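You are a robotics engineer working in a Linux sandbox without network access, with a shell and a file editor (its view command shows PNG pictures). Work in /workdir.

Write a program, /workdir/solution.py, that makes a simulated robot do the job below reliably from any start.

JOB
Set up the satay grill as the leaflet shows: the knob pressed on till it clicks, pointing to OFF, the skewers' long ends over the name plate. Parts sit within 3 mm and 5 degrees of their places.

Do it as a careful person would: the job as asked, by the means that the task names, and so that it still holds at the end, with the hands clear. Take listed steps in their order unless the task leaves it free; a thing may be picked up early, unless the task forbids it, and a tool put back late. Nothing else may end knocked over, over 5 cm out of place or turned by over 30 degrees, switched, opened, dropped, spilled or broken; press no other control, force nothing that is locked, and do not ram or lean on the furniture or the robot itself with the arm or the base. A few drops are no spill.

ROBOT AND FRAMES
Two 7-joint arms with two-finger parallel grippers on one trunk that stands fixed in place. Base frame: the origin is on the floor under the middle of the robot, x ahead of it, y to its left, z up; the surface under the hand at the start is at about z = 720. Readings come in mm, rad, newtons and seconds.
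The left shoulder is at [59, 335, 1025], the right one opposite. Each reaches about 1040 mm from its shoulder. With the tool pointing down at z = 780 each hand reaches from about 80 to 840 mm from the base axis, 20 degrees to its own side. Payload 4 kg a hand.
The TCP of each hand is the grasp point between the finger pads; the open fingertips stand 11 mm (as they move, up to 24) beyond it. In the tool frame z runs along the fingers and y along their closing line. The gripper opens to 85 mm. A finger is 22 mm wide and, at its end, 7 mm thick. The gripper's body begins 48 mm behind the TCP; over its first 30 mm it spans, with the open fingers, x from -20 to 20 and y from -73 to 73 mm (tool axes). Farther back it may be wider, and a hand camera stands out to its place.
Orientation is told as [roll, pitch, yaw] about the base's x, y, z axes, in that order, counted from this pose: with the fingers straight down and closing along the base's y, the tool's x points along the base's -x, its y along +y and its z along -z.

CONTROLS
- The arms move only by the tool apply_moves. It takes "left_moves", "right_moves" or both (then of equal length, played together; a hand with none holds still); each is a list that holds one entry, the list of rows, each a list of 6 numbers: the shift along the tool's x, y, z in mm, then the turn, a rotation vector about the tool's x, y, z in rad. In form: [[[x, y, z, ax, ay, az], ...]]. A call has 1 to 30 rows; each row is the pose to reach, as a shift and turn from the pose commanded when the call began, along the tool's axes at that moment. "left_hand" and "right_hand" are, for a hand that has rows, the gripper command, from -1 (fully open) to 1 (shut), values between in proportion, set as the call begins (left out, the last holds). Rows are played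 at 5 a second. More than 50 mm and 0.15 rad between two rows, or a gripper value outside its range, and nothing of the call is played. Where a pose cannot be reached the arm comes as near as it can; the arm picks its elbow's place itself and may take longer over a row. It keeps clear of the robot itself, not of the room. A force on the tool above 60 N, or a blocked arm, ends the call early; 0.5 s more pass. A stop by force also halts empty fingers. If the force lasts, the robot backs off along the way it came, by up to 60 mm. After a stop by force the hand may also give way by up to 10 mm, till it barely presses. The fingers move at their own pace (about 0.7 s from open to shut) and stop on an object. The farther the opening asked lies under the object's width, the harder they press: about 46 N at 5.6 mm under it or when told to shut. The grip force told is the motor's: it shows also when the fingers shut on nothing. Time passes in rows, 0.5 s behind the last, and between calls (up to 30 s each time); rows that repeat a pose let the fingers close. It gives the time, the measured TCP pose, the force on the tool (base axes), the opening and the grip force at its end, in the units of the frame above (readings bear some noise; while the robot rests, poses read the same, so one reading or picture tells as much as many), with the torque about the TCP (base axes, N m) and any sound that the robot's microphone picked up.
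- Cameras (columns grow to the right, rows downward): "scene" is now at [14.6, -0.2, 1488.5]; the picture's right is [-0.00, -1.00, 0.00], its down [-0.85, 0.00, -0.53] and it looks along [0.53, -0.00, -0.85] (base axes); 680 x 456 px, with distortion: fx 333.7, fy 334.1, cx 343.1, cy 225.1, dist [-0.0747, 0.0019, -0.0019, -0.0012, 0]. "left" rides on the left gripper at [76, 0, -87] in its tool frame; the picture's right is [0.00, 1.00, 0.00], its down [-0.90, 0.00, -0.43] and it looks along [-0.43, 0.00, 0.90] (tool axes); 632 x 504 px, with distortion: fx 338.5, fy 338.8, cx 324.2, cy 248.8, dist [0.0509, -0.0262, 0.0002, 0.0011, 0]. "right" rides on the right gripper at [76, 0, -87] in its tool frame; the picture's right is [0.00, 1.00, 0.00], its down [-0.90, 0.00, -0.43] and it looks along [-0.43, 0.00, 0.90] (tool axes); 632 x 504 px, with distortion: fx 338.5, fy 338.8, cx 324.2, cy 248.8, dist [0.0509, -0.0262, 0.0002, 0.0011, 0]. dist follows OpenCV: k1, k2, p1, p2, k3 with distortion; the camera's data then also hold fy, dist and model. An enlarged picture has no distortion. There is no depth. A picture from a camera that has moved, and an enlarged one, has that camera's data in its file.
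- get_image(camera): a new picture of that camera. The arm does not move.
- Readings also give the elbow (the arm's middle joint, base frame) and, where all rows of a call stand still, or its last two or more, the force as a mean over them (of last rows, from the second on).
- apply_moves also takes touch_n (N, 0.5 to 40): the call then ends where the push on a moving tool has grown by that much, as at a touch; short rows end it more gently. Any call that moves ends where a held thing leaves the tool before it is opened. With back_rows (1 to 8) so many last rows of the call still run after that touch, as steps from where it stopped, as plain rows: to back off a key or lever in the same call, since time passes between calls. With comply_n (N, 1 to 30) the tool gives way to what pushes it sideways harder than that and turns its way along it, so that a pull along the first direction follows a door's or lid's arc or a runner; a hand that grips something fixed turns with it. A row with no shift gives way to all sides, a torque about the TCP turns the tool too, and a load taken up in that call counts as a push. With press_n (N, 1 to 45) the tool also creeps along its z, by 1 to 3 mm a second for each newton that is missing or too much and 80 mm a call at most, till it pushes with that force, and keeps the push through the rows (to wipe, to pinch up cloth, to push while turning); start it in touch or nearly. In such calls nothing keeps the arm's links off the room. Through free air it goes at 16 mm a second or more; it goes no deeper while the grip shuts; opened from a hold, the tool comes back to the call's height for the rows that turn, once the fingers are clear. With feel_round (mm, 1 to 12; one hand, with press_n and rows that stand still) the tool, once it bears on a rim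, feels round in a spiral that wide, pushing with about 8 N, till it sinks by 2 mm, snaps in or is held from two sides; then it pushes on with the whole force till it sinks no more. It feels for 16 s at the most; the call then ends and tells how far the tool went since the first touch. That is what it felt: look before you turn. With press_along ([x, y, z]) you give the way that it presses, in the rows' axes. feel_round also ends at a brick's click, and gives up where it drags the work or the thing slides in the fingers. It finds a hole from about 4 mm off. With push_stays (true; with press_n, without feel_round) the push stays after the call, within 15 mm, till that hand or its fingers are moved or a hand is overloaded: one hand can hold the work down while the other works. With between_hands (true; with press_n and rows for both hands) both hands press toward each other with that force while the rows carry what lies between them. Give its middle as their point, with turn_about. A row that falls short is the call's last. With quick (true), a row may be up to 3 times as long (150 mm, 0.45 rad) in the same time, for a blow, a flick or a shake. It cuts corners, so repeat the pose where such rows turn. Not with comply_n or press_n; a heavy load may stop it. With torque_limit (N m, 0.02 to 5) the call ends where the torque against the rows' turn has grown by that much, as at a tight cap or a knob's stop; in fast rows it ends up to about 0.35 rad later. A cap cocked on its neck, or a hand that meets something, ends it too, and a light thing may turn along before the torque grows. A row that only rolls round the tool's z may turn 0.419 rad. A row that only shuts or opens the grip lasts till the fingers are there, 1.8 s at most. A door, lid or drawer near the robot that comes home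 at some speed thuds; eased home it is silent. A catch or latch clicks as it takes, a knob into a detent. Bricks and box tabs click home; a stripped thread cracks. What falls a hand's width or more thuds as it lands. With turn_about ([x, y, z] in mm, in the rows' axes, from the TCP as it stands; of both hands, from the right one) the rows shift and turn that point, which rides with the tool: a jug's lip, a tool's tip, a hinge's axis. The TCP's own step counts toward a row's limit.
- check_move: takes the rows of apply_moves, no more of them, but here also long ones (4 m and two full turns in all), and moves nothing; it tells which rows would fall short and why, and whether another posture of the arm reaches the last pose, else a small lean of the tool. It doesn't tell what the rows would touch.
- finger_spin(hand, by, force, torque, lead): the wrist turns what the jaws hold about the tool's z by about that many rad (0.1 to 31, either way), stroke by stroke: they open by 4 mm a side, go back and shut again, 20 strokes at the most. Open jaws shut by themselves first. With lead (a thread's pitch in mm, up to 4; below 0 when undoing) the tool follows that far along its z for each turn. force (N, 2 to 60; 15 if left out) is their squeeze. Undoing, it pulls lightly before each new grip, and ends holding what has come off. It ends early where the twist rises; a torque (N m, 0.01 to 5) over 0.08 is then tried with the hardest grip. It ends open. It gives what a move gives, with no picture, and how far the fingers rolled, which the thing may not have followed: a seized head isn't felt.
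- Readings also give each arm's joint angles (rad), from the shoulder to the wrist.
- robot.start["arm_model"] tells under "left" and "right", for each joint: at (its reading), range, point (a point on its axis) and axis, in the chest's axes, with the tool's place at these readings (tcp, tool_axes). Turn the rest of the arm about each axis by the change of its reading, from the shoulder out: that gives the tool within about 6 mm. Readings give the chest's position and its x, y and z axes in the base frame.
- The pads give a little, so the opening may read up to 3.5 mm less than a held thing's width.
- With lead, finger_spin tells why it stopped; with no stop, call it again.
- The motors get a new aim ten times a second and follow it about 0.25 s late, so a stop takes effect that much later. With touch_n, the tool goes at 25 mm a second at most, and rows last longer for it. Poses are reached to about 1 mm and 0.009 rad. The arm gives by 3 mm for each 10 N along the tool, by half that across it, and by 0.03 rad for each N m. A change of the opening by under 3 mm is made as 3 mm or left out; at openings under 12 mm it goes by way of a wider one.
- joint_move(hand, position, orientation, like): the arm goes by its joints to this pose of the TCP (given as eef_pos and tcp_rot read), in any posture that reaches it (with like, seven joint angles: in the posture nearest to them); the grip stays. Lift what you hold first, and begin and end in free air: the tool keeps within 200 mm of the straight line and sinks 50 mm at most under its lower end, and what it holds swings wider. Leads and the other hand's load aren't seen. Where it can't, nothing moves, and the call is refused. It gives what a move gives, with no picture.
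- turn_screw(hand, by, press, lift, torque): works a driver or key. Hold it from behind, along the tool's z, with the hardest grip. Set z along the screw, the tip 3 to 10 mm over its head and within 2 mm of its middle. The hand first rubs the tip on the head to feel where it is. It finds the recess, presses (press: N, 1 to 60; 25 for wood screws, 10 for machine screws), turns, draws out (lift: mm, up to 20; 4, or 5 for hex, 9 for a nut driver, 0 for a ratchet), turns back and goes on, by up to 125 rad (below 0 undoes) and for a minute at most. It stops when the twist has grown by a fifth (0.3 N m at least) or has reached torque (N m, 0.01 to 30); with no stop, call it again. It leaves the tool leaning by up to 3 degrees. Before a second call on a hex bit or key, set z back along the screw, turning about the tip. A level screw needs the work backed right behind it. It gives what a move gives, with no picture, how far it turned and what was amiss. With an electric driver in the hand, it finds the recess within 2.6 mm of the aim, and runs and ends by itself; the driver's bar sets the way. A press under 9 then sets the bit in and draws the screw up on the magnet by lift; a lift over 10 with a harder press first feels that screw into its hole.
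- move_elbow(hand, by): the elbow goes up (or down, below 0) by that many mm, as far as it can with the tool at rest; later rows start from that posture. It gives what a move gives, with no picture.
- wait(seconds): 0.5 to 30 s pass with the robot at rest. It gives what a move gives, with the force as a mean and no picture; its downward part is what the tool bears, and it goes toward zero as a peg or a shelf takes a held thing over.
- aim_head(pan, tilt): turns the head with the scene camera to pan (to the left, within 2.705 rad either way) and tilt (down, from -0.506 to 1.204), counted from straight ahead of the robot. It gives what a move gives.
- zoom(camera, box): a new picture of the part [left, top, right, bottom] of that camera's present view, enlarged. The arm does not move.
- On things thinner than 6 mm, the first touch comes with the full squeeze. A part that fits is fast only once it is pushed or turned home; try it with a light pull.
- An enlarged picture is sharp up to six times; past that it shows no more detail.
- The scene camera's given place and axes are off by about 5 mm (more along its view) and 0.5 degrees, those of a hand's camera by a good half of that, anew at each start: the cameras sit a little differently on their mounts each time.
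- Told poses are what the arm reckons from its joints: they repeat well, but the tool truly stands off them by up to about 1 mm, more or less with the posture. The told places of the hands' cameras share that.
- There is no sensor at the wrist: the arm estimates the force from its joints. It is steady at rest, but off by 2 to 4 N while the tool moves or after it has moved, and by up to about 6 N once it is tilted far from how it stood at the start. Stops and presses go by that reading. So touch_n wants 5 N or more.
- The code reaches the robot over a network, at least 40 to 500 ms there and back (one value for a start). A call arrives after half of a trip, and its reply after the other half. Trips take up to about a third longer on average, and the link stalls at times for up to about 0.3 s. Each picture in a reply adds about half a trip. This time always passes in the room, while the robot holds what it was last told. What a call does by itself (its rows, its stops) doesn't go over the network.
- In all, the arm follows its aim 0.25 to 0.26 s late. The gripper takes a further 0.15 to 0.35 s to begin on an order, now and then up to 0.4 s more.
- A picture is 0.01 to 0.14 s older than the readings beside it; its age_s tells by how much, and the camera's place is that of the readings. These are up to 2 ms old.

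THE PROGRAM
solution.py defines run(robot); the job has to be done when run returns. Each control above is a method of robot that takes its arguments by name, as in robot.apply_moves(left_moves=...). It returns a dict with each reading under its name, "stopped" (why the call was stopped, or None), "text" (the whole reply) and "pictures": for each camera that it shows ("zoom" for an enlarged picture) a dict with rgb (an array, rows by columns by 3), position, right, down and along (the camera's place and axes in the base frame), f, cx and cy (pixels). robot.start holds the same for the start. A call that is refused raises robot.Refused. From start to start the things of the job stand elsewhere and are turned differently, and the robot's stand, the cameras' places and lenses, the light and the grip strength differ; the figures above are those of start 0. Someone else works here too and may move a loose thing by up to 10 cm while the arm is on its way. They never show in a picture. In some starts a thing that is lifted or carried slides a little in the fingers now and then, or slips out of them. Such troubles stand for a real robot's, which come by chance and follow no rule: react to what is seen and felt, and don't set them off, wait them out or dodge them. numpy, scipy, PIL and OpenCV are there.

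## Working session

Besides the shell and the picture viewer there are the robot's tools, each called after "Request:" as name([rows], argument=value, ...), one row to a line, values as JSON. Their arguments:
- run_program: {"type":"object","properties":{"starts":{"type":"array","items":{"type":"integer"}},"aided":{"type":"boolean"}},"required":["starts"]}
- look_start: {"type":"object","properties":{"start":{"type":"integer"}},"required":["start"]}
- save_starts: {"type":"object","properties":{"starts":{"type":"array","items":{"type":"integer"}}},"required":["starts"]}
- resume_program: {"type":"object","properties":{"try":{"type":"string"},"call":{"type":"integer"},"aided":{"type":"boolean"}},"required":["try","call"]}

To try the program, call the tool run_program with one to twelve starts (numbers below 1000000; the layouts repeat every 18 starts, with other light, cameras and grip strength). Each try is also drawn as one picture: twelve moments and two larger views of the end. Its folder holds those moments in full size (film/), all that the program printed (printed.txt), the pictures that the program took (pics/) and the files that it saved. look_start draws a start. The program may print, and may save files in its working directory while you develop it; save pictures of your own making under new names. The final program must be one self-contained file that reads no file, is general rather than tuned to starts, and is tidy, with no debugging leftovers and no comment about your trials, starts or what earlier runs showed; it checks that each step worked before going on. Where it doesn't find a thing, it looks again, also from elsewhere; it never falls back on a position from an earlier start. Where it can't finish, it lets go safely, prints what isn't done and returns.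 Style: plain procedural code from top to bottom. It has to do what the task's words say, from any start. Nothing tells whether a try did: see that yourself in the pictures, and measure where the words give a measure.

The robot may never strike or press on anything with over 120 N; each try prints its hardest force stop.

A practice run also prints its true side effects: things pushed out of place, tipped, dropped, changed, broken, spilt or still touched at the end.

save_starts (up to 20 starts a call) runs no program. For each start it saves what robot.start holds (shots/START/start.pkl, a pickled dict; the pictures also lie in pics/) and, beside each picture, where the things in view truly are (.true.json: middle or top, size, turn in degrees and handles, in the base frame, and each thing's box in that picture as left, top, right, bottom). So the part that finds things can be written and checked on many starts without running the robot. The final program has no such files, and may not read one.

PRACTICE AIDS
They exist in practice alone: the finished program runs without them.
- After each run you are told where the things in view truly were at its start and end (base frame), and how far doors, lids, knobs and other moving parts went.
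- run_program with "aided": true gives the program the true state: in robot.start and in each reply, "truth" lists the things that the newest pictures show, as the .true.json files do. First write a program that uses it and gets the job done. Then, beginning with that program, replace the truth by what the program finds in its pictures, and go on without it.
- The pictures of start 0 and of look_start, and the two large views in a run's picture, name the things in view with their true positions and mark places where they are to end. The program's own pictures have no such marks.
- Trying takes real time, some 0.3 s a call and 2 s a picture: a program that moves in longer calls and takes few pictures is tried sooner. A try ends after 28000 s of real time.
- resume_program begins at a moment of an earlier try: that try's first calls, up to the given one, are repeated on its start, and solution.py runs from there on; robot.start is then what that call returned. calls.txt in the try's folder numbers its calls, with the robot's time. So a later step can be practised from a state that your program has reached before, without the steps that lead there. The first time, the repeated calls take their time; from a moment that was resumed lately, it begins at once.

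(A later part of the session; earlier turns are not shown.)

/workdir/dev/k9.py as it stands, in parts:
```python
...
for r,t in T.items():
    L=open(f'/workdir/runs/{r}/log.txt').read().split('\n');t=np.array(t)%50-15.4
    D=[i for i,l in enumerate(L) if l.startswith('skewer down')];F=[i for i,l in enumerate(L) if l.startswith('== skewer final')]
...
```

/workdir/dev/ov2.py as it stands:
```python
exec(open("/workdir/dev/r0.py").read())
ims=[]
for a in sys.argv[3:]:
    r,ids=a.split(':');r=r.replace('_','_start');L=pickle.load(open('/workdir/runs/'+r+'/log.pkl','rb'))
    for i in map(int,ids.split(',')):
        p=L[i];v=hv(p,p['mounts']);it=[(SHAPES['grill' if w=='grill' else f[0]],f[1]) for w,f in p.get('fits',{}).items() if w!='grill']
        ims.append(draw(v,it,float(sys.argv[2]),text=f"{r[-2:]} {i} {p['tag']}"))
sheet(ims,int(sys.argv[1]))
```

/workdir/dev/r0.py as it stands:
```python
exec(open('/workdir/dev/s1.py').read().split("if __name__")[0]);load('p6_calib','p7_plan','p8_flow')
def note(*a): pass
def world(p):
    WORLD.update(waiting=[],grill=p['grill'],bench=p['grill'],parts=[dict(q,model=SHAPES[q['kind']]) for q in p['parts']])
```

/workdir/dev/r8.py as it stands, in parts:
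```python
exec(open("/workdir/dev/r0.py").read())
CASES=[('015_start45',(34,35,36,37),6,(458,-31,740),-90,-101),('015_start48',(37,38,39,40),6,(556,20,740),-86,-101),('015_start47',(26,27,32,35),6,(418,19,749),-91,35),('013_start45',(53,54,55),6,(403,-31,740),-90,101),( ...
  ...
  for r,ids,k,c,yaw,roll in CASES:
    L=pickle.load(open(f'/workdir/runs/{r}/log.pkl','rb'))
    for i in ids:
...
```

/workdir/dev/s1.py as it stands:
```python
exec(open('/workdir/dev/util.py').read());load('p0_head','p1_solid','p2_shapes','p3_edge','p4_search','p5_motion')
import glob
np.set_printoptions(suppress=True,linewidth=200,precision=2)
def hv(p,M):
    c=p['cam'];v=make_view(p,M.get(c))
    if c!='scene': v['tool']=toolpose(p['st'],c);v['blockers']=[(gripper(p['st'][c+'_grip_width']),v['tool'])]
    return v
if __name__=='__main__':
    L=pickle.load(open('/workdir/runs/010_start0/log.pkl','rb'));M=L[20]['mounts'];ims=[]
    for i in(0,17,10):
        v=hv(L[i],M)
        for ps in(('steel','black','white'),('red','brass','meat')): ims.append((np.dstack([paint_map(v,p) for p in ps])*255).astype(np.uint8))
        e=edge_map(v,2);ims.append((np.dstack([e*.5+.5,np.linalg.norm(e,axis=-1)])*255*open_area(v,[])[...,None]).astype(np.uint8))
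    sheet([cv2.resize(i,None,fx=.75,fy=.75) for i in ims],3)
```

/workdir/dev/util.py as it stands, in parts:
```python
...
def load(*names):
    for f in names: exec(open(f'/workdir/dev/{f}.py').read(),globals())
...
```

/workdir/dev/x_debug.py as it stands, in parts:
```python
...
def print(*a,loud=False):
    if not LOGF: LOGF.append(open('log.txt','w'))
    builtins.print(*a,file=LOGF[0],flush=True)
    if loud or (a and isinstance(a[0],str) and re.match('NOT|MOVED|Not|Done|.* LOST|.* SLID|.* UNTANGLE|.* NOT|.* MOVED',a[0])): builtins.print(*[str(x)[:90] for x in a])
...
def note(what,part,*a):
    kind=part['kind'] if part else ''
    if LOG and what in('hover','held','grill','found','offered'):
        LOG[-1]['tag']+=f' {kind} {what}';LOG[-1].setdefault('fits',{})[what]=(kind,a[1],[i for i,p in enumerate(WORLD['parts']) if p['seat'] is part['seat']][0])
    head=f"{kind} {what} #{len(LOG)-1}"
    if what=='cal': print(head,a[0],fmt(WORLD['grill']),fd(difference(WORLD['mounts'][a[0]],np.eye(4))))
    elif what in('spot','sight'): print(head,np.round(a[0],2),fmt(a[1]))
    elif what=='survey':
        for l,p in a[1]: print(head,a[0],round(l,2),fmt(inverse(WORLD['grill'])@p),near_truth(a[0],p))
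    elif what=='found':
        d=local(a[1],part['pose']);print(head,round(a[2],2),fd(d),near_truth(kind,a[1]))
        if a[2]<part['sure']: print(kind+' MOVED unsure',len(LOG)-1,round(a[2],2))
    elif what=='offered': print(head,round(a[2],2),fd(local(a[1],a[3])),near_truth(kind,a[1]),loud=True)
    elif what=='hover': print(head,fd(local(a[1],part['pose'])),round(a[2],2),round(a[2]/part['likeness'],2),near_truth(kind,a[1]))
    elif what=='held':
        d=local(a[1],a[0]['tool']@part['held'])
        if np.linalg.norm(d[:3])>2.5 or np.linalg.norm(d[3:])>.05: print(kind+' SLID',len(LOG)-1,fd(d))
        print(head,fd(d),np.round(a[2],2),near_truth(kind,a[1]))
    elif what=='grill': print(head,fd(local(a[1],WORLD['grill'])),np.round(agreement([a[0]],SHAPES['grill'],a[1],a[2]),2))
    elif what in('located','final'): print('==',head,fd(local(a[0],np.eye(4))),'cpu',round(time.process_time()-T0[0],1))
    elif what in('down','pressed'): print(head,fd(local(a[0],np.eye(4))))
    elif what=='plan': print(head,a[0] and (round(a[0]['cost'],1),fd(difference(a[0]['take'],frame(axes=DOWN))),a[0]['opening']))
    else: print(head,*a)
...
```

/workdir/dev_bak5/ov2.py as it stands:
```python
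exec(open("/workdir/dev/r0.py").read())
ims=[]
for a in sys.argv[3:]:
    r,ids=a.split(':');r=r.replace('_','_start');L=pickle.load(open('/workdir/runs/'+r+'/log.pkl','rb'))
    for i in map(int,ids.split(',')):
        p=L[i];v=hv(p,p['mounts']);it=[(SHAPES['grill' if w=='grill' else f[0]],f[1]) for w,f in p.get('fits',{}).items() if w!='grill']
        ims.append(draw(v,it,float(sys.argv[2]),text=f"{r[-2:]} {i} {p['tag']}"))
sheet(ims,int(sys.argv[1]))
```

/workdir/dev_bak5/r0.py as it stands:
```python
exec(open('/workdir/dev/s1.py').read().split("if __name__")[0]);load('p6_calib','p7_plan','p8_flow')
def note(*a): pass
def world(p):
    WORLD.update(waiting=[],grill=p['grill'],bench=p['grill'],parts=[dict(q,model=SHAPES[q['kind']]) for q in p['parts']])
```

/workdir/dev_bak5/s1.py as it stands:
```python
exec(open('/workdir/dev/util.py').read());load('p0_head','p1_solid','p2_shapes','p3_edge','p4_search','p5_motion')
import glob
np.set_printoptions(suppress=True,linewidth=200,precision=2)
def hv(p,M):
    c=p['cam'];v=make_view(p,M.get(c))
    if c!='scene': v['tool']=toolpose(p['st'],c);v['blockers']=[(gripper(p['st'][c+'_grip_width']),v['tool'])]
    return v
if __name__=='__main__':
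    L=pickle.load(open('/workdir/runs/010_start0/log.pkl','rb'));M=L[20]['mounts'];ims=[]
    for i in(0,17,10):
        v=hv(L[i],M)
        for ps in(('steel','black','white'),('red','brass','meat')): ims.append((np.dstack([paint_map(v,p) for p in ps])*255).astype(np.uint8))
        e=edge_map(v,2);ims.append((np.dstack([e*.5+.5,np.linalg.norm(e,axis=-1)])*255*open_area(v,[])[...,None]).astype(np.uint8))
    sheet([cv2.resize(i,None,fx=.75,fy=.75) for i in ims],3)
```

Request:
run_program(starts=[0,1,5,8], aided=true)

```text
start 0: the program ran to its end; ended at 1232 s after 426 calls; force stops 0; side effects: none; picture: runs/023_start0/film.png
truly, at the start (base frame, mm): drip liner middle [581.0, -442.0, 744.0], turned 168.0 degrees; burner tube middle [389.0, 30.0, 756.0], turned -90.0 degrees; flame tent middle [400.0, -271.0, 751.0], turned 77.0 degrees; flame tent middle [535.0, -301.0, 751.0], turned 0.0 degrees; flame tent middle [645.0, -301.0, 751.0], turned 0.0 degrees; notched rail middle [476.0, 20.0, 748.0], turned -90.0 degrees; notched rail middle [433.0, 20.0, 748.0], turned -90.0 degrees; satay skewer middle [410.0, 300.0, 748.0], turned 0.0 degrees; satay skewer middle [460.0, 300.0, 748.0], turned 0.0 degrees; satay skewer middle [510.0, 300.0, 748.0], turned 0.0 degrees; satay skewer middle [560.0, 300.0, 748.0], turned 0.0 degrees; satay skewer middle [610.0, 300.0, 748.0], turned 0.0 degrees; satay skewer middle [660.0, 300.0, 748.0], turned 0.0 degrees; grill knob middle [356.0, -143.0, 742.0], turned 113.0 degrees; grill body middle [585.0, -44.0, 784.0], turned -90.0 degrees; grill board middle [535.0, -30.0, 739.0], turned -90.0 degrees
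truly, at the end (base frame, mm): drip liner middle [586.0, -5.0, 764.0], turned 90.0 degrees; burner tube middle [586.0, -5.0, 782.0], turned -90.0 degrees; flame tent middle [585.0, -89.0, 809.0], turned 90.0 degrees; flame tent middle [495.0, -344.0, 750.0], turned -14.0 degrees; flame tent middle [634.0, -329.0, 750.0], turned 12.0 degrees; notched rail middle [523.0, -5.0, 833.0], turned -90.0 degrees; notched rail middle [648.0, -5.0, 833.0], turned -90.0 degrees; satay skewer middle [565.0, -99.0, 838.0], turned -90.0 degrees; satay skewer middle [567.0, -63.0, 838.0], turned -90.0 degrees; satay skewer middle [510.0, 301.0, 748.0], turned 0.0 degrees; satay skewer middle [560.0, 301.0, 748.0], turned 0.0 degrees; satay skewer middle [610.0, 301.0, 748.0], turned 0.0 degrees; satay skewer middle [660.0, 301.0, 748.0], turned 0.0 degrees; grill knob middle [525.0, -177.0, 829.0], turned -90.0 degrees; leaf platter middle [535.0, 301.0, 737.0], turned -90.0 degrees; grill body middle [585.0, -44.0, 784.0], turned -90.0 degrees
DROPPED liner 0.57 19 [  -1. -154.   98.]
liner MOVED unsure 19 0.17
liner MOVED unsure 20 0.14
liner MOVED unsure 21 0.15
DROPPED tent 0.82 41 [-13.  60. 130.]
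tent MOVED unsure 41 0.33
tent MOVED unsure 42 0.24
tent MOVED unsure 43 0.24
tent MOVED unsure 50 0.27
tent MOVED unsure 51 0.22
tent MOVED unsure 52 0.21
tent MOVED unsure 53 0.25
tent MOVED unsure 54 0.18
tent MOVED unsure 55 0.21
FAILED tent 56
DROPPED tent 0.38 59 [ -24. -142.  130.]
tent MOVED unsure 59 0.17
tent MOVED unsure 60 0.12
tent MOVED unsure 61 0.13
FAILED tent 71
DROPPED tent 0.47 74 [  23. -169.  130.]
tent MOVED unsure 74 0.19
tent MOVED unsure 75 0.16
tent MOVED unsure 76 0.27
tent MOVED unsure 83 0.27
tent MOVED unsure 84 0.22
tent MOVED unsure 85 0.27
knob SLID 105 [ 0.23  0.28 -3.51] [-0.01  0.59  0.02]
NOTE 1019.2 heard: thud
DROPPED knob 0.59 106 [-117. -170.  119.]
DROPPED skewer 0.59 120 [-25.  78. 141.]
Not done: test. Still to fit: tent, tent, skewer, skewer, skewer, skewer

start 1: the program ran to its end; ended at 2023 s after 768 calls; force stops 0; side effects: none; picture: runs/023_start1/film.png
truly, at the start (base frame, mm): drip liner middle [606.0, -555.0, 744.0], turned -176.0 degrees; burner tube middle [489.0, -70.0, 756.0], turned -90.0 degrees; flame tent middle [525.0, -401.0, 751.0], turned 0.0 degrees; flame tent middle [635.0, -401.0, 751.0], turned 0.0 degrees; flame tent middle [745.0, -401.0, 751.0], turned 0.0 degrees; notched rail middle [576.0, -80.0, 748.0], turned -90.0 degrees; notched rail middle [533.0, -80.0, 748.0], turned -90.0 degrees; satay skewer middle [510.0, 200.0, 748.0], turned 0.0 degrees; satay skewer middle [560.0, 200.0, 748.0], turned 0.0 degrees; satay skewer middle [610.0, 200.0, 748.0], turned 0.0 degrees; satay skewer middle [660.0, 200.0, 748.0], turned 0.0 degrees; satay skewer middle [710.0, 200.0, 748.0], turned 0.0 degrees; satay skewer middle [760.0, 200.0, 748.0], turned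 0.0 degrees; grill knob middle [479.0, -293.0, 749.0], turned 145.0 degrees; grill body middle [685.0, -144.0, 784.0], turned -90.0 degrees; grill board middle [635.0, -130.0, 739.0], turned -90.0 degrees
truly, at the end (base frame, mm): drip liner middle [684.0, -106.0, 764.0], turned -90.0 degrees; burner tube middle [684.0, -105.0, 782.0], turned -90.0 degrees; flame tent middle [684.0, -22.0, 809.0], turned 90.0 degrees; flame tent middle [709.0, -164.0, 799.0], turned 3.0 degrees; flame tent middle [779.0, -380.0, 751.0], turned 2.0 degrees; notched rail middle [623.0, -104.0, 833.0], turned -90.0 degrees; notched rail middle [747.0, -104.0, 833.0], turned 90.0 degrees; satay skewer middle [665.0, 20.0, 827.0], turned -132.0 degrees; satay skewer middle [650.0, 136.0, 751.0], turned 16.0 degrees; satay skewer middle [612.0, 200.0, 748.0], turned 0.0 degrees; satay skewer middle [524.0, -203.0, 761.0], turned 90.0 degrees; satay skewer middle [530.0, -201.0, 744.0], turned 92.0 degrees; satay skewer middle [762.0, 200.0, 748.0], turned 0.0 degrees; grill knob middle [625.0, -277.0, 829.0], turned -90.0 degrees; grill body middle [685.0, -144.0, 784.0], turned -90.0 degrees; leaf platter middle [637.0, 200.0, 737.0], turned -90.0 degrees
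DROPPED liner 0.53 19 [ -28. -165.  113.]
liner MOVED unsure 19 0.22
liner MOVED unsure 20 0.17
liner MOVED unsure 21 0.17
DROPPED tent 0.78 45 [ -4. -24. 130.]
tent MOVED unsure 45 0.34
tent MOVED unsure 46 0.29
tent MOVED unsure 47 0.31
tent MOVED unsure 57 0.23
tent MOVED unsure 58 0.3
tent NOT gripped #59 [-0.34154943  0.59037376 -0.35428821]
tent MOVED unsure 60 0.3
tent MOVED unsure 61 0.29
tent MOVED unsure 62 0.34
tent MOVED unsure 72 0.29
tent NOT gripped #73 [ 0.05267901  0.3350686  -0.42843553]
tent MOVED unsure 74 0.3
tent MOVED unsure 75 0.3
tent MOVED unsure 76 0.34
tent MOVED unsure 86 0.29
tent NOT gripped #87 [-0.31243137 -0.97580328 -0.42258837]
tent MOVED unsure 88 0.26
tent MOVED unsure 89 0.28
tent MOVED unsure 90 0.3
tent MOVED unsure 100 0.3
tent NOT gripped #101 [ 0.36386672 -0.89106294 -0.20128041]
tent MOVED unsure 102 0.27
tent MOVED unsure 103 0.26
tent MOVED unsure 104 0.33
tent MOVED unsure 114 0.31
tent NOT gripped #115 [0.16128085 0.37567151 0.22273428]
tent MOVED unsure 116 0.3
tent MOVED unsure 117 0.3
tent MOVED unsure 118 0.33
tent MOVED unsure 128 0.3
FAILED tent 129
DROPPED tent 0.31 132 [  34. -203.  130.]
FAILED tent 169
DROPPED knob 0.83 182 [ -69. -173.  115.]
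DROPPED skewer 0.48 190 [-42.  70. 141.]
skewer MOVED unsure 195 0.17
skewer MOVED unsure 196 0.16
skewer MOVED unsure 197 0.23
skewer MOVED unsure 205 0.17
skewer MOVED unsure 206 0.13
skewer MOVED unsure 207 0.28
skewer MOVED unsure 210 0.36
skewer MOVED unsure 211 0.3
FAILED skewer 213
DROPPED skewer 0.55 216 [-24.  79. 137.]
skewer MOVED unsure 216 0.38
FAILED skewer 218
Not done: test. Still to fit: tent, tent, skewer, skewer, skewer, skewer, skewer, skewer

start 5: the program ran to its end; ended at 701 s after 208 calls; force stops 0; side effects: none; picture: runs/023_start5/film.png
truly, at the start (base frame, mm): drip liner middle [535.0, -425.0, 744.0], turned 0.0 degrees; burner tube middle [389.0, 30.0, 756.0], turned -90.0 degrees; flame tent middle [425.0, -301.0, 751.0], turned 0.0 degrees; flame tent middle [535.0, -301.0, 751.0], turned 0.0 degrees; flame tent middle [645.0, -301.0, 751.0], turned 0.0 degrees; notched rail middle [476.0, 20.0, 748.0], turned -90.0 degrees; notched rail middle [433.0, 20.0, 748.0], turned -90.0 degrees; satay skewer middle [410.0, 300.0, 748.0], turned 0.0 degrees; satay skewer middle [460.0, 300.0, 748.0], turned 0.0 degrees; satay skewer middle [510.0, 300.0, 748.0], turned 0.0 degrees; satay skewer middle [560.0, 300.0, 748.0], turned 0.0 degrees; satay skewer middle [610.0, 300.0, 748.0], turned 0.0 degrees; satay skewer middle [660.0, 300.0, 748.0], turned 0.0 degrees; grill knob middle [372.0, -185.0, 749.0], turned -168.0 degrees; grill body middle [585.0, -44.0, 784.0], turned -90.0 degrees; grill board middle [535.0, -30.0, 739.0], turned -90.0 degrees
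truly, at the end (base frame, mm): drip liner middle [559.0, -236.0, 748.0], turned -1.0 degrees; burner tube middle [389.0, 30.0, 756.0], turned -90.0 degrees; flame tent middle [414.0, -302.0, 751.0], turned 0.0 degrees; flame tent middle [536.0, -306.0, 751.0], turned 0.0 degrees; flame tent middle [644.0, -307.0, 751.0], turned 0.0 degrees; notched rail middle [476.0, 20.0, 748.0], turned -90.0 degrees; notched rail middle [433.0, 20.0, 748.0], turned -90.0 degrees; satay skewer middle [410.0, 300.0, 748.0], turned 0.0 degrees; satay skewer middle [460.0, 300.0, 748.0], turned 0.0 degrees; satay skewer middle [510.0, 300.0, 748.0], turned 0.0 degrees; satay skewer middle [560.0, 300.0, 748.0], turned 0.0 degrees; satay skewer middle [610.0, 300.0, 748.0], turned 0.0 degrees; satay skewer middle [660.0, 300.0, 748.0], turned 0.0 degrees; grill knob middle [372.0, -185.0, 749.0], turned -168.0 degrees; leaf platter middle [535.0, 301.0, 737.0], turned -90.0 degrees; grill body middle [581.0, -38.0, 784.0], turned -91.0 degrees
DROPPED liner 0.56 19 [ -16. -136.  113.]
liner MOVED unsure 19 0.08
liner MOVED unsure 20 0.27
liner MOVED unsure 21 0.34
liner MOVED unsure 25 0.4
liner MOVED unsure 26 0.44
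liner MOVED unsure 27 0.45
liner MOVED unsure 28 0.5
liner MOVED unsure 29 0.45
liner NOT lifted #30
liner MOVED unsure 31 0.41
liner MOVED unsure 32 0.43
liner MOVED unsure 33 0.41
liner MOVED unsure 37 0.41
liner MOVED unsure 38 0.45
liner MOVED unsure 39 0.42
liner MOVED unsure 40 0.48
liner MOVED unsure 41 0.45
liner NOT lifted #42
liner MOVED unsure 43 0.41
liner MOVED unsure 44 0.42
liner MOVED unsure 45 0.41
liner MOVED unsure 49 0.42
liner MOVED unsure 50 0.41
liner MOVED unsure 51 0.4
liner MOVED unsure 52 0.48
liner MOVED unsure 53 0.42
liner NOT lifted #54
liner MOVED unsure 55 0.22
liner MOVED unsure 56 0.19
liner MOVED unsure 57 0.2
liner MOVED unsure 61 0.44
liner NOT lifted #63
liner MOVED unsure 64 0.34
liner MOVED unsure 65 0.34
FAILED liner 67
Not done: test. Still to fit: liner, burner, tent, tent, tent, rail, rail, knob, skewer, skewer, skewer, skewer, skewer,

start 8: the program ran to its end; ended at 1896 s after 598 calls; force stops 0; side effects: none; picture: runs/023_start8/film.png
truly, at the start (base frame, mm): drip liner middle [485.0, -425.0, 744.0], turned 0.0 degrees; burner tube middle [339.0, 30.0, 756.0], turned -90.0 degrees; flame tent middle [375.0, -301.0, 751.0], turned 0.0 degrees; flame tent middle [485.0, -301.0, 751.0], turned 0.0 degrees; flame tent middle [595.0, -301.0, 751.0], turned 0.0 degrees; notched rail middle [426.0, 20.0, 748.0], turned -90.0 degrees; notched rail middle [383.0, 20.0, 748.0], turned -90.0 degrees; satay skewer middle [360.0, 300.0, 748.0], turned 0.0 degrees; satay skewer middle [410.0, 300.0, 748.0], turned 0.0 degrees; satay skewer middle [460.0, 300.0, 748.0], turned 0.0 degrees; satay skewer middle [510.0, 300.0, 748.0], turned 0.0 degrees; satay skewer middle [560.0, 300.0, 748.0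], turned 0.0 degrees; satay skewer middle [610.0, 300.0, 748.0], turned 0.0 degrees; grill knob middle [392.0, -190.0, 749.0], turned -102.0 degrees; leaf platter middle [485.0, 301.0, 737.0], turned -90.0 degrees; grill body middle [535.0, -44.0, 784.0], turned -90.0 degrees
truly, at the end (base frame, mm): drip liner middle [535.0, -5.0, 764.0], turned -90.0 degrees; burner tube middle [535.0, -6.0, 782.0], turned -90.0 degrees; flame tent middle [535.0, 78.0, 809.0], turned 90.0 degrees; flame tent middle [523.0, -270.0, 750.0], turned 44.0 degrees; flame tent middle [684.0, -334.0, 736.0], turned 11.0 degrees; notched rail middle [473.0, -5.0, 833.0], turned -90.0 degrees; notched rail middle [597.0, -6.0, 833.0], turned -90.0 degrees; satay skewer middle [516.0, -99.0, 837.0], turned 90.0 degrees; satay skewer middle [516.0, -62.0, 837.0], turned -90.0 degrees; satay skewer middle [460.0, 300.0, 748.0], turned 0.0 degrees; satay skewer middle [510.0, 300.0, 748.0], turned 0.0 degrees; satay skewer middle [560.0, 300.0, 748.0], turned 0.0 degrees; satay skewer middle [610.0, 300.0, 748.0], turned 0.0 degrees; grill knob middle [475.0, -177.0, 829.0], turned -90.0 degrees; leaf platter middle [485.0, 301.0, 737.0], turned -90.0 degrees; grill body middle [535.0, -44.0, 784.0], turned -90.0 degrees
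DROPPED liner 0.62 19 [ -15. -123.  113.]
liner MOVED unsure 19 0.23
liner MOVED unsure 20 0.1
liner MOVED unsure 21 0.21
liner SLID 32 [-0.37  0.75 -5.1 ] [0.03 0.85 0.03]
DROPPED tent 0.33 48 [ -29. -172.  130.]
tent MOVED unsure 48 0.35
tent MOVED unsure 49 0.2
tent MOVED unsure 50 0.2
tent MOVED unsure 54 0.33
tent MOVED unsure 55 0.3
tent MOVED unsure 59 0.32
tent MOVED unsure 60 0.25
tent MOVED unsure 61 0.24
tent MOVED unsure 65 0.28
tent MOVED unsure 66 0.22
tent MOVED unsure 67 0.21
tent MOVED unsure 68 0.23
tent MOVED unsure 69 0.24
tent MOVED unsure 70 0.28
tent NOT gripped #71 [-0.23876618 -0.10867264 -0.46877848]
tent MOVED unsure 72 0.31
tent MOVED unsure 73 0.24
tent MOVED unsure 74 0.23
tent MOVED unsure 81 0.26
tent MOVED unsure 82 0.21
tent MOVED unsure 83 0.23
tent MOVED unsure 84 0.24
tent MOVED unsure 85 0.27
tent NOT gripped #86 [-0.11359691  0.48665663 -0.20230651]
tent MOVED unsure 87 0.2
tent MOVED unsure 88 0.22
tent MOVED unsure 89 0.25
tent MOVED unsure 96 0.22
tent MOVED unsure 97 0.22
tent MOVED unsure 98 0.25
tent MOVED unsure 99 0.33
tent MOVED unsure 100 0.25
tent MOVED unsure 101 0.28
tent MOVED at hover #102
tent MOVED unsure 103 0.24
tent MOVED unsure 104 0.2
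tent MOVED unsure 105 0.22
tent MOVED unsure 109 0.29
tent MOVED unsure 110 0.23
tent MOVED unsure 111 0.23
tent MOVED unsure 112 0.32
tent MOVED unsure 113 0.25
tent MOVED unsure 114 0.21
FAILED tent 115
tent MOVED unsure 115 0.15
tent MOVED unsure 116 0.05
tent MOVED unsure 117 0.08
tent MOVED unsure 124 0.2
tent MOVED unsure 125 0.18
tent MOVED unsure 126 0.23
tent MOVED unsure 127 0.31
tent MOVED unsure 128 0.29
tent MOVED at hover #129
tent MOVED unsure 130 0.2
tent MOVED unsure 131 0.16
tent MOVED unsure 132 0.16
tent MOVED unsure 139 0.19
tent MOVED unsure 140 0.17
tent MOVED unsure 141 0.23
tent MOVED unsure 142 0.33
tent MOVED unsure 143 0.27
tent NOT gripped #144 [ 0.14377631 -0.74212707  0.13303228]
tent MOVED unsure 145 0.28
tent MOVED unsure 146 0.19
tent MOVED unsure 147 0.15
tent MOVED unsure 151 0.22
tent MOVED unsure 152 0.19
tent MOVED unsure 153 0.19
tent MOVED unsure 154 0.28
FAILED tent 155
DROPPED knob 0.72 168 [ -60. -172.  116.]
DROPPED skewer 0.33 177 [-81. 159. 141.]
DROPPED skewer 0.92 186 [ -0. -57. 141.]
skewer MOVED unsure 186 0.4
skewer MOVED unsure 187 0.32
Not done: test. Still to fit: tent, tent, skewer, skewer, skewer, skewer
```

```bash
cd /workdir; export OMP_NUM_THREADS=1 OPENBLAS_NUM_THREADS=1; sed -i "s/print(kind+' MOVED unsure'/print(kind+' unsure'/" dev/x_debug.py; python3 dev/ov2.py 4 0.55 023_0:19,41,59,74 023_1:19,45,132,195 023_5:19,28 023_8:19,48,115,177,186,187
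```

```text
(no output)
```

View /workdir/pics/m.png

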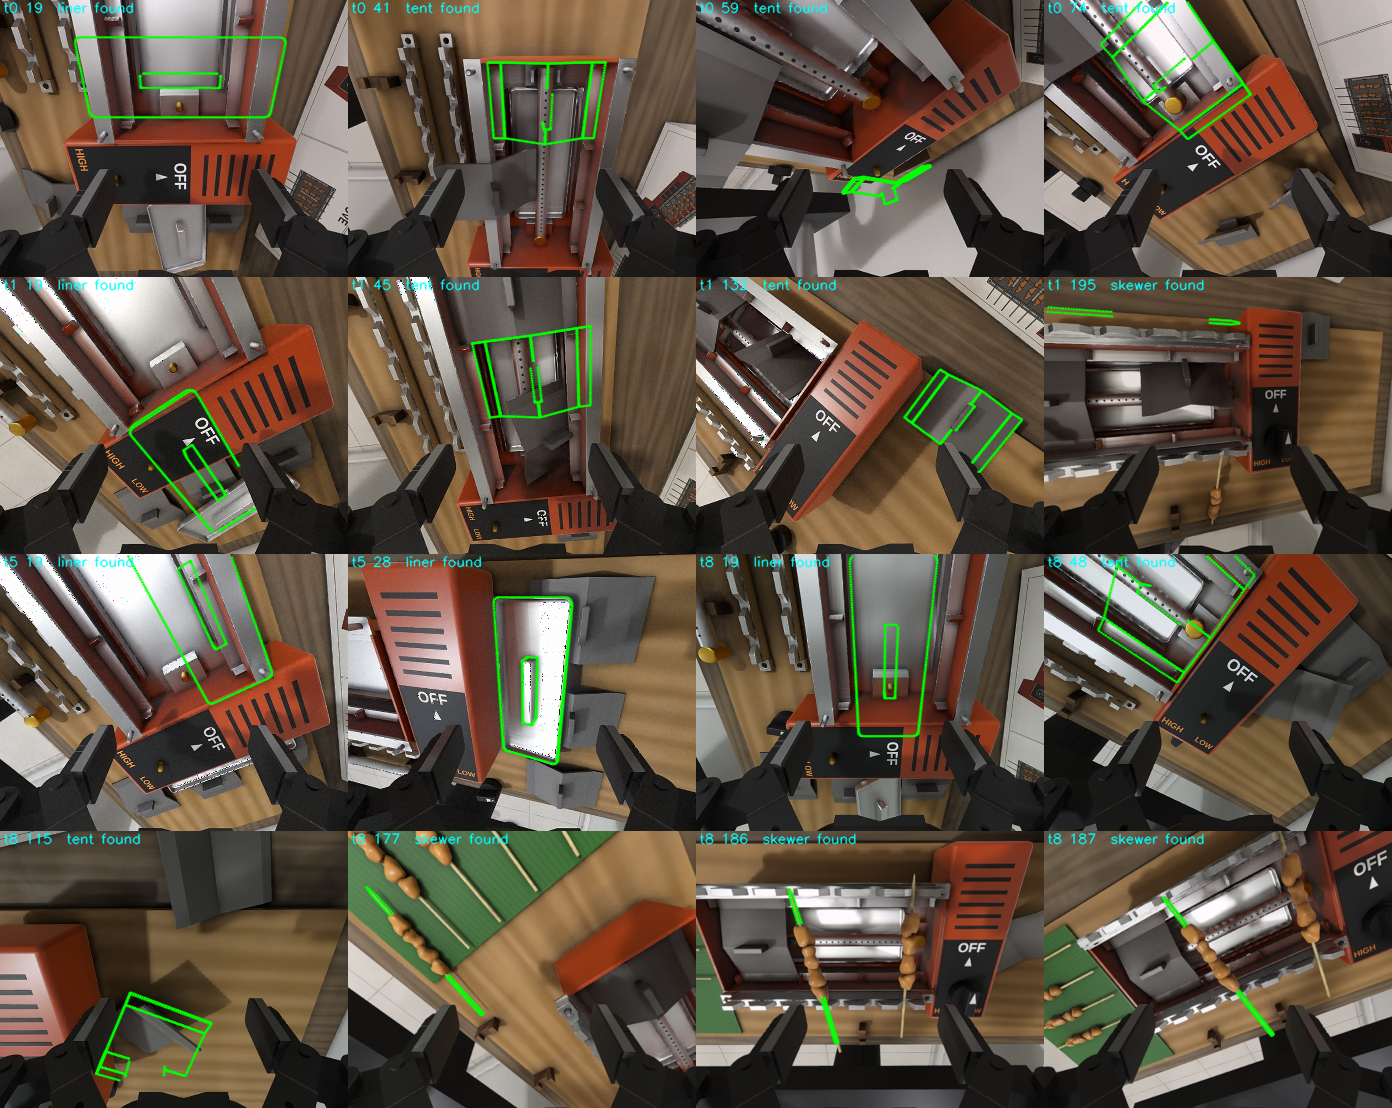

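```bash
cd /workdir; export OMP_NUM_THREADS=1 OPENBLAS_NUM_THREADS=1; python3 - <<'E'
exec(open("/workdir/dev/r0.py").read())
import re
N={'drip liner':'liner','flame tent':'tent','grill knob':'knob','satay skewer':'skewer'}
for s in(0,1,5,8):
    d=f'/workdir/runs/023_start{s}';L=pickle.load(open(d+'/log.pkl','rb'));G=L[20]['grill'][:3,3]
    def tr(i,k):
        T=L[i]['truth'];T=T['things'] if isinstance(T,dict) else T
        return [t for t in T or [] if N.get(t['name'])==k]
    for m in re.finditer(r'DROPPED (\w+) \S+ (\d+)',open(d+'/log.txt').read()):
        k,i=m[1],int(m[2]);old=[t['centre'] for j in range(max(0,i-14),i) for t in tr(j,k)];new={}
        for j in range(i,min(i+7,len(L))):
            if 'held' in L[j]['tag']: break
            for t in tr(j,k):
                if min([np.linalg.norm(np.subtract(t['centre'],o)) for o in old]+[99])>6: new.setdefault(tuple((np.array(t['centre'])-G).round().astype(int).tolist())+(t['yaw'],t['tilt']),[]).append(j)
        print(s,k,i,new)
print([t for t in tr(48,'tent')][0])
E
grep -n "def true_pose" -A6 dev/r8.py
```

```text
0 liner 19 {(2, -333, 30, -86.0, 14): [19, 20, 21, 22, 23, 24, 25]}
0 tent 41 {(-54, -2, 86, 90.0, 19): [41, 42, 43, 44, 45, 46, 47]}
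0 tent 59 {(-90, -340, 15, -14.0, 150): [59, 60, 61, 62, 63, 64, 65]}
0 tent 74 {(49, -325, 15, 12.0, 150): [74, 75, 76, 77, 78, 79, 80]}
0 knob 106 {(-146, -193, 14, -2.0, 0): [106, 107, 108]}
0 skewer 120 {(-86, 183, 9, -80.0, 46): [120, 121, 122]}
1 liner 19 {(-41, -359, 18, -162.0, 8): [19, 20, 21, 22, 23, 24, 25]}
1 tent 45 {(24, -61, 65, 3.0, 36): [45, 46, 47, 48, 49, 50, 51]}
1 tent 132 {(90, -274, 16, 2.0, 0): [132, 133, 134]}
1 knob 182 {(-95, -175, 94, -119.0, 0): [182, 183]}
1 skewer 190 {(-37, 99, 102, -116.0, 72): [190, 191, 192]}
1 skewer 216 {(-35, 241, 16, 16.0, 130): [216, 217]}
5 liner 19 {(-17, -249, 16, 0.0, 10): [19, 20, 21, 22, 23, 24, 25]}
8 liner 19 {(-4, -364, 28, 93.0, 30): [19, 20, 21, 22, 23, 24, 25]}
8 tent 48 {(7, -273, 15, 31.0, 150): [48, 49, 50, 51, 52, 53, 54], (78, -297, 16, -4.0, 0): [48, 49, 50, 51, 52, 53, 54]}
8 knob 168 {(-90, -177, 94, -95.0, 0): [168, 169, 170]}
8 skewer 177 {(-168, 228, 13, 173.0, 180): [177, 178, 179]}
8 skewer 186 {(-28, 4, 110, -83.0, 35): [186, 187, 188, 189]}
{'name': 'flame tent', 'centre': [535.0, 78.0, 809.0], 'size': [76.0, 108.0, 32.0], 'yaw': 90.0, 'tilt': 0, 'foot_top_z': [793.0, 825.0]}
3:def true_pose(c,yaw,roll): return frame(c,turn('z',yaw)@turn('x',roll))@frame((0,0,-13))
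4-if __name__=='__main__':
5-  for r,ids,k,c,yaw,roll in CASES:
6-    L=pickle.load(open(f'/workdir/runs/{r}/log.pkl','rb'))
7-    for i in ids:
8-        p=L[i];world(p);v=hv(p,p['mounts']);m=SHAPES['rail'];P=true_pose(c,yaw,roll)
9-        o=[t for t in things() if not(t[0] is m and np.linalg.norm(t[1][:3,3]-P[:3,3])<16)][:1]
```

```bash
cd /workdir; ls; ls dev; cat b_final.sh; wc -l dev/p*.py
```

```text
__pycache__
b_aided.sh
b_dev.sh
b_final.sh
b_x.sh
dev
dev_bak1
dev_bak2
dev_bak3
dev_bak4
dev_bak5
mont.py
pics
runs
shots
solution.py
start0
tab.py
base.py
c1.py
c2.py
c3.py
ev.py
f1.py
f2.py
f3.py
f4.py
fitpar.py
g1.py
g2.py
h1.py
k1.py
k2.py
k3.py
k4.py
k5.py
k6.py
k7.py
k8.py
k9.py
lg.py
models_p.py
old_p3_edge.py
ov.py
ov2.py
p0_head.py
p1_solid.py
p2_shapes.py
p3_edge.py
p4_search.py
p5_motion.py
p6_calib.py
p7_plan.py
p8_flow.py
qs.py
r0.py
r1.py
r2.py
r3.py
r4.py
r5.py
r6.py
r7.py
r8.py
r9.py
s0.py
s1.py
s2.py
s3.py
s4.py
s5.py
s6.py
s7.py
show.py
state.pkl
sub.py
t.py
tri.py
util.py
x_aided.py
x_debug.py
x_drop1.py
x_drop2.py
x_drop3.py
x_drop4.py
x_flow1.py
x_track.py
cd /workdir; cat dev/p0_head.py dev/p1_solid.py dev/p2_shapes.py dev/p3_edge.py dev/p4_search.py dev/p5_motion.py dev/p6_calib.py dev/p7_plan.py dev/p8_flow.py | grep -v -E '^\s*note\(' > solution.py; python3 -m py_compile solution.py
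   64 dev/p0_head.py
  126 dev/p1_solid.py
  124 dev/p2_shapes.py
  195 dev/p3_edge.py
  257 dev/p4_search.py
  331 dev/p5_motion.py
   82 dev/p6_calib.py
  247 dev/p7_plan.py
  266 dev/p8_flow.py
 1692 total
```

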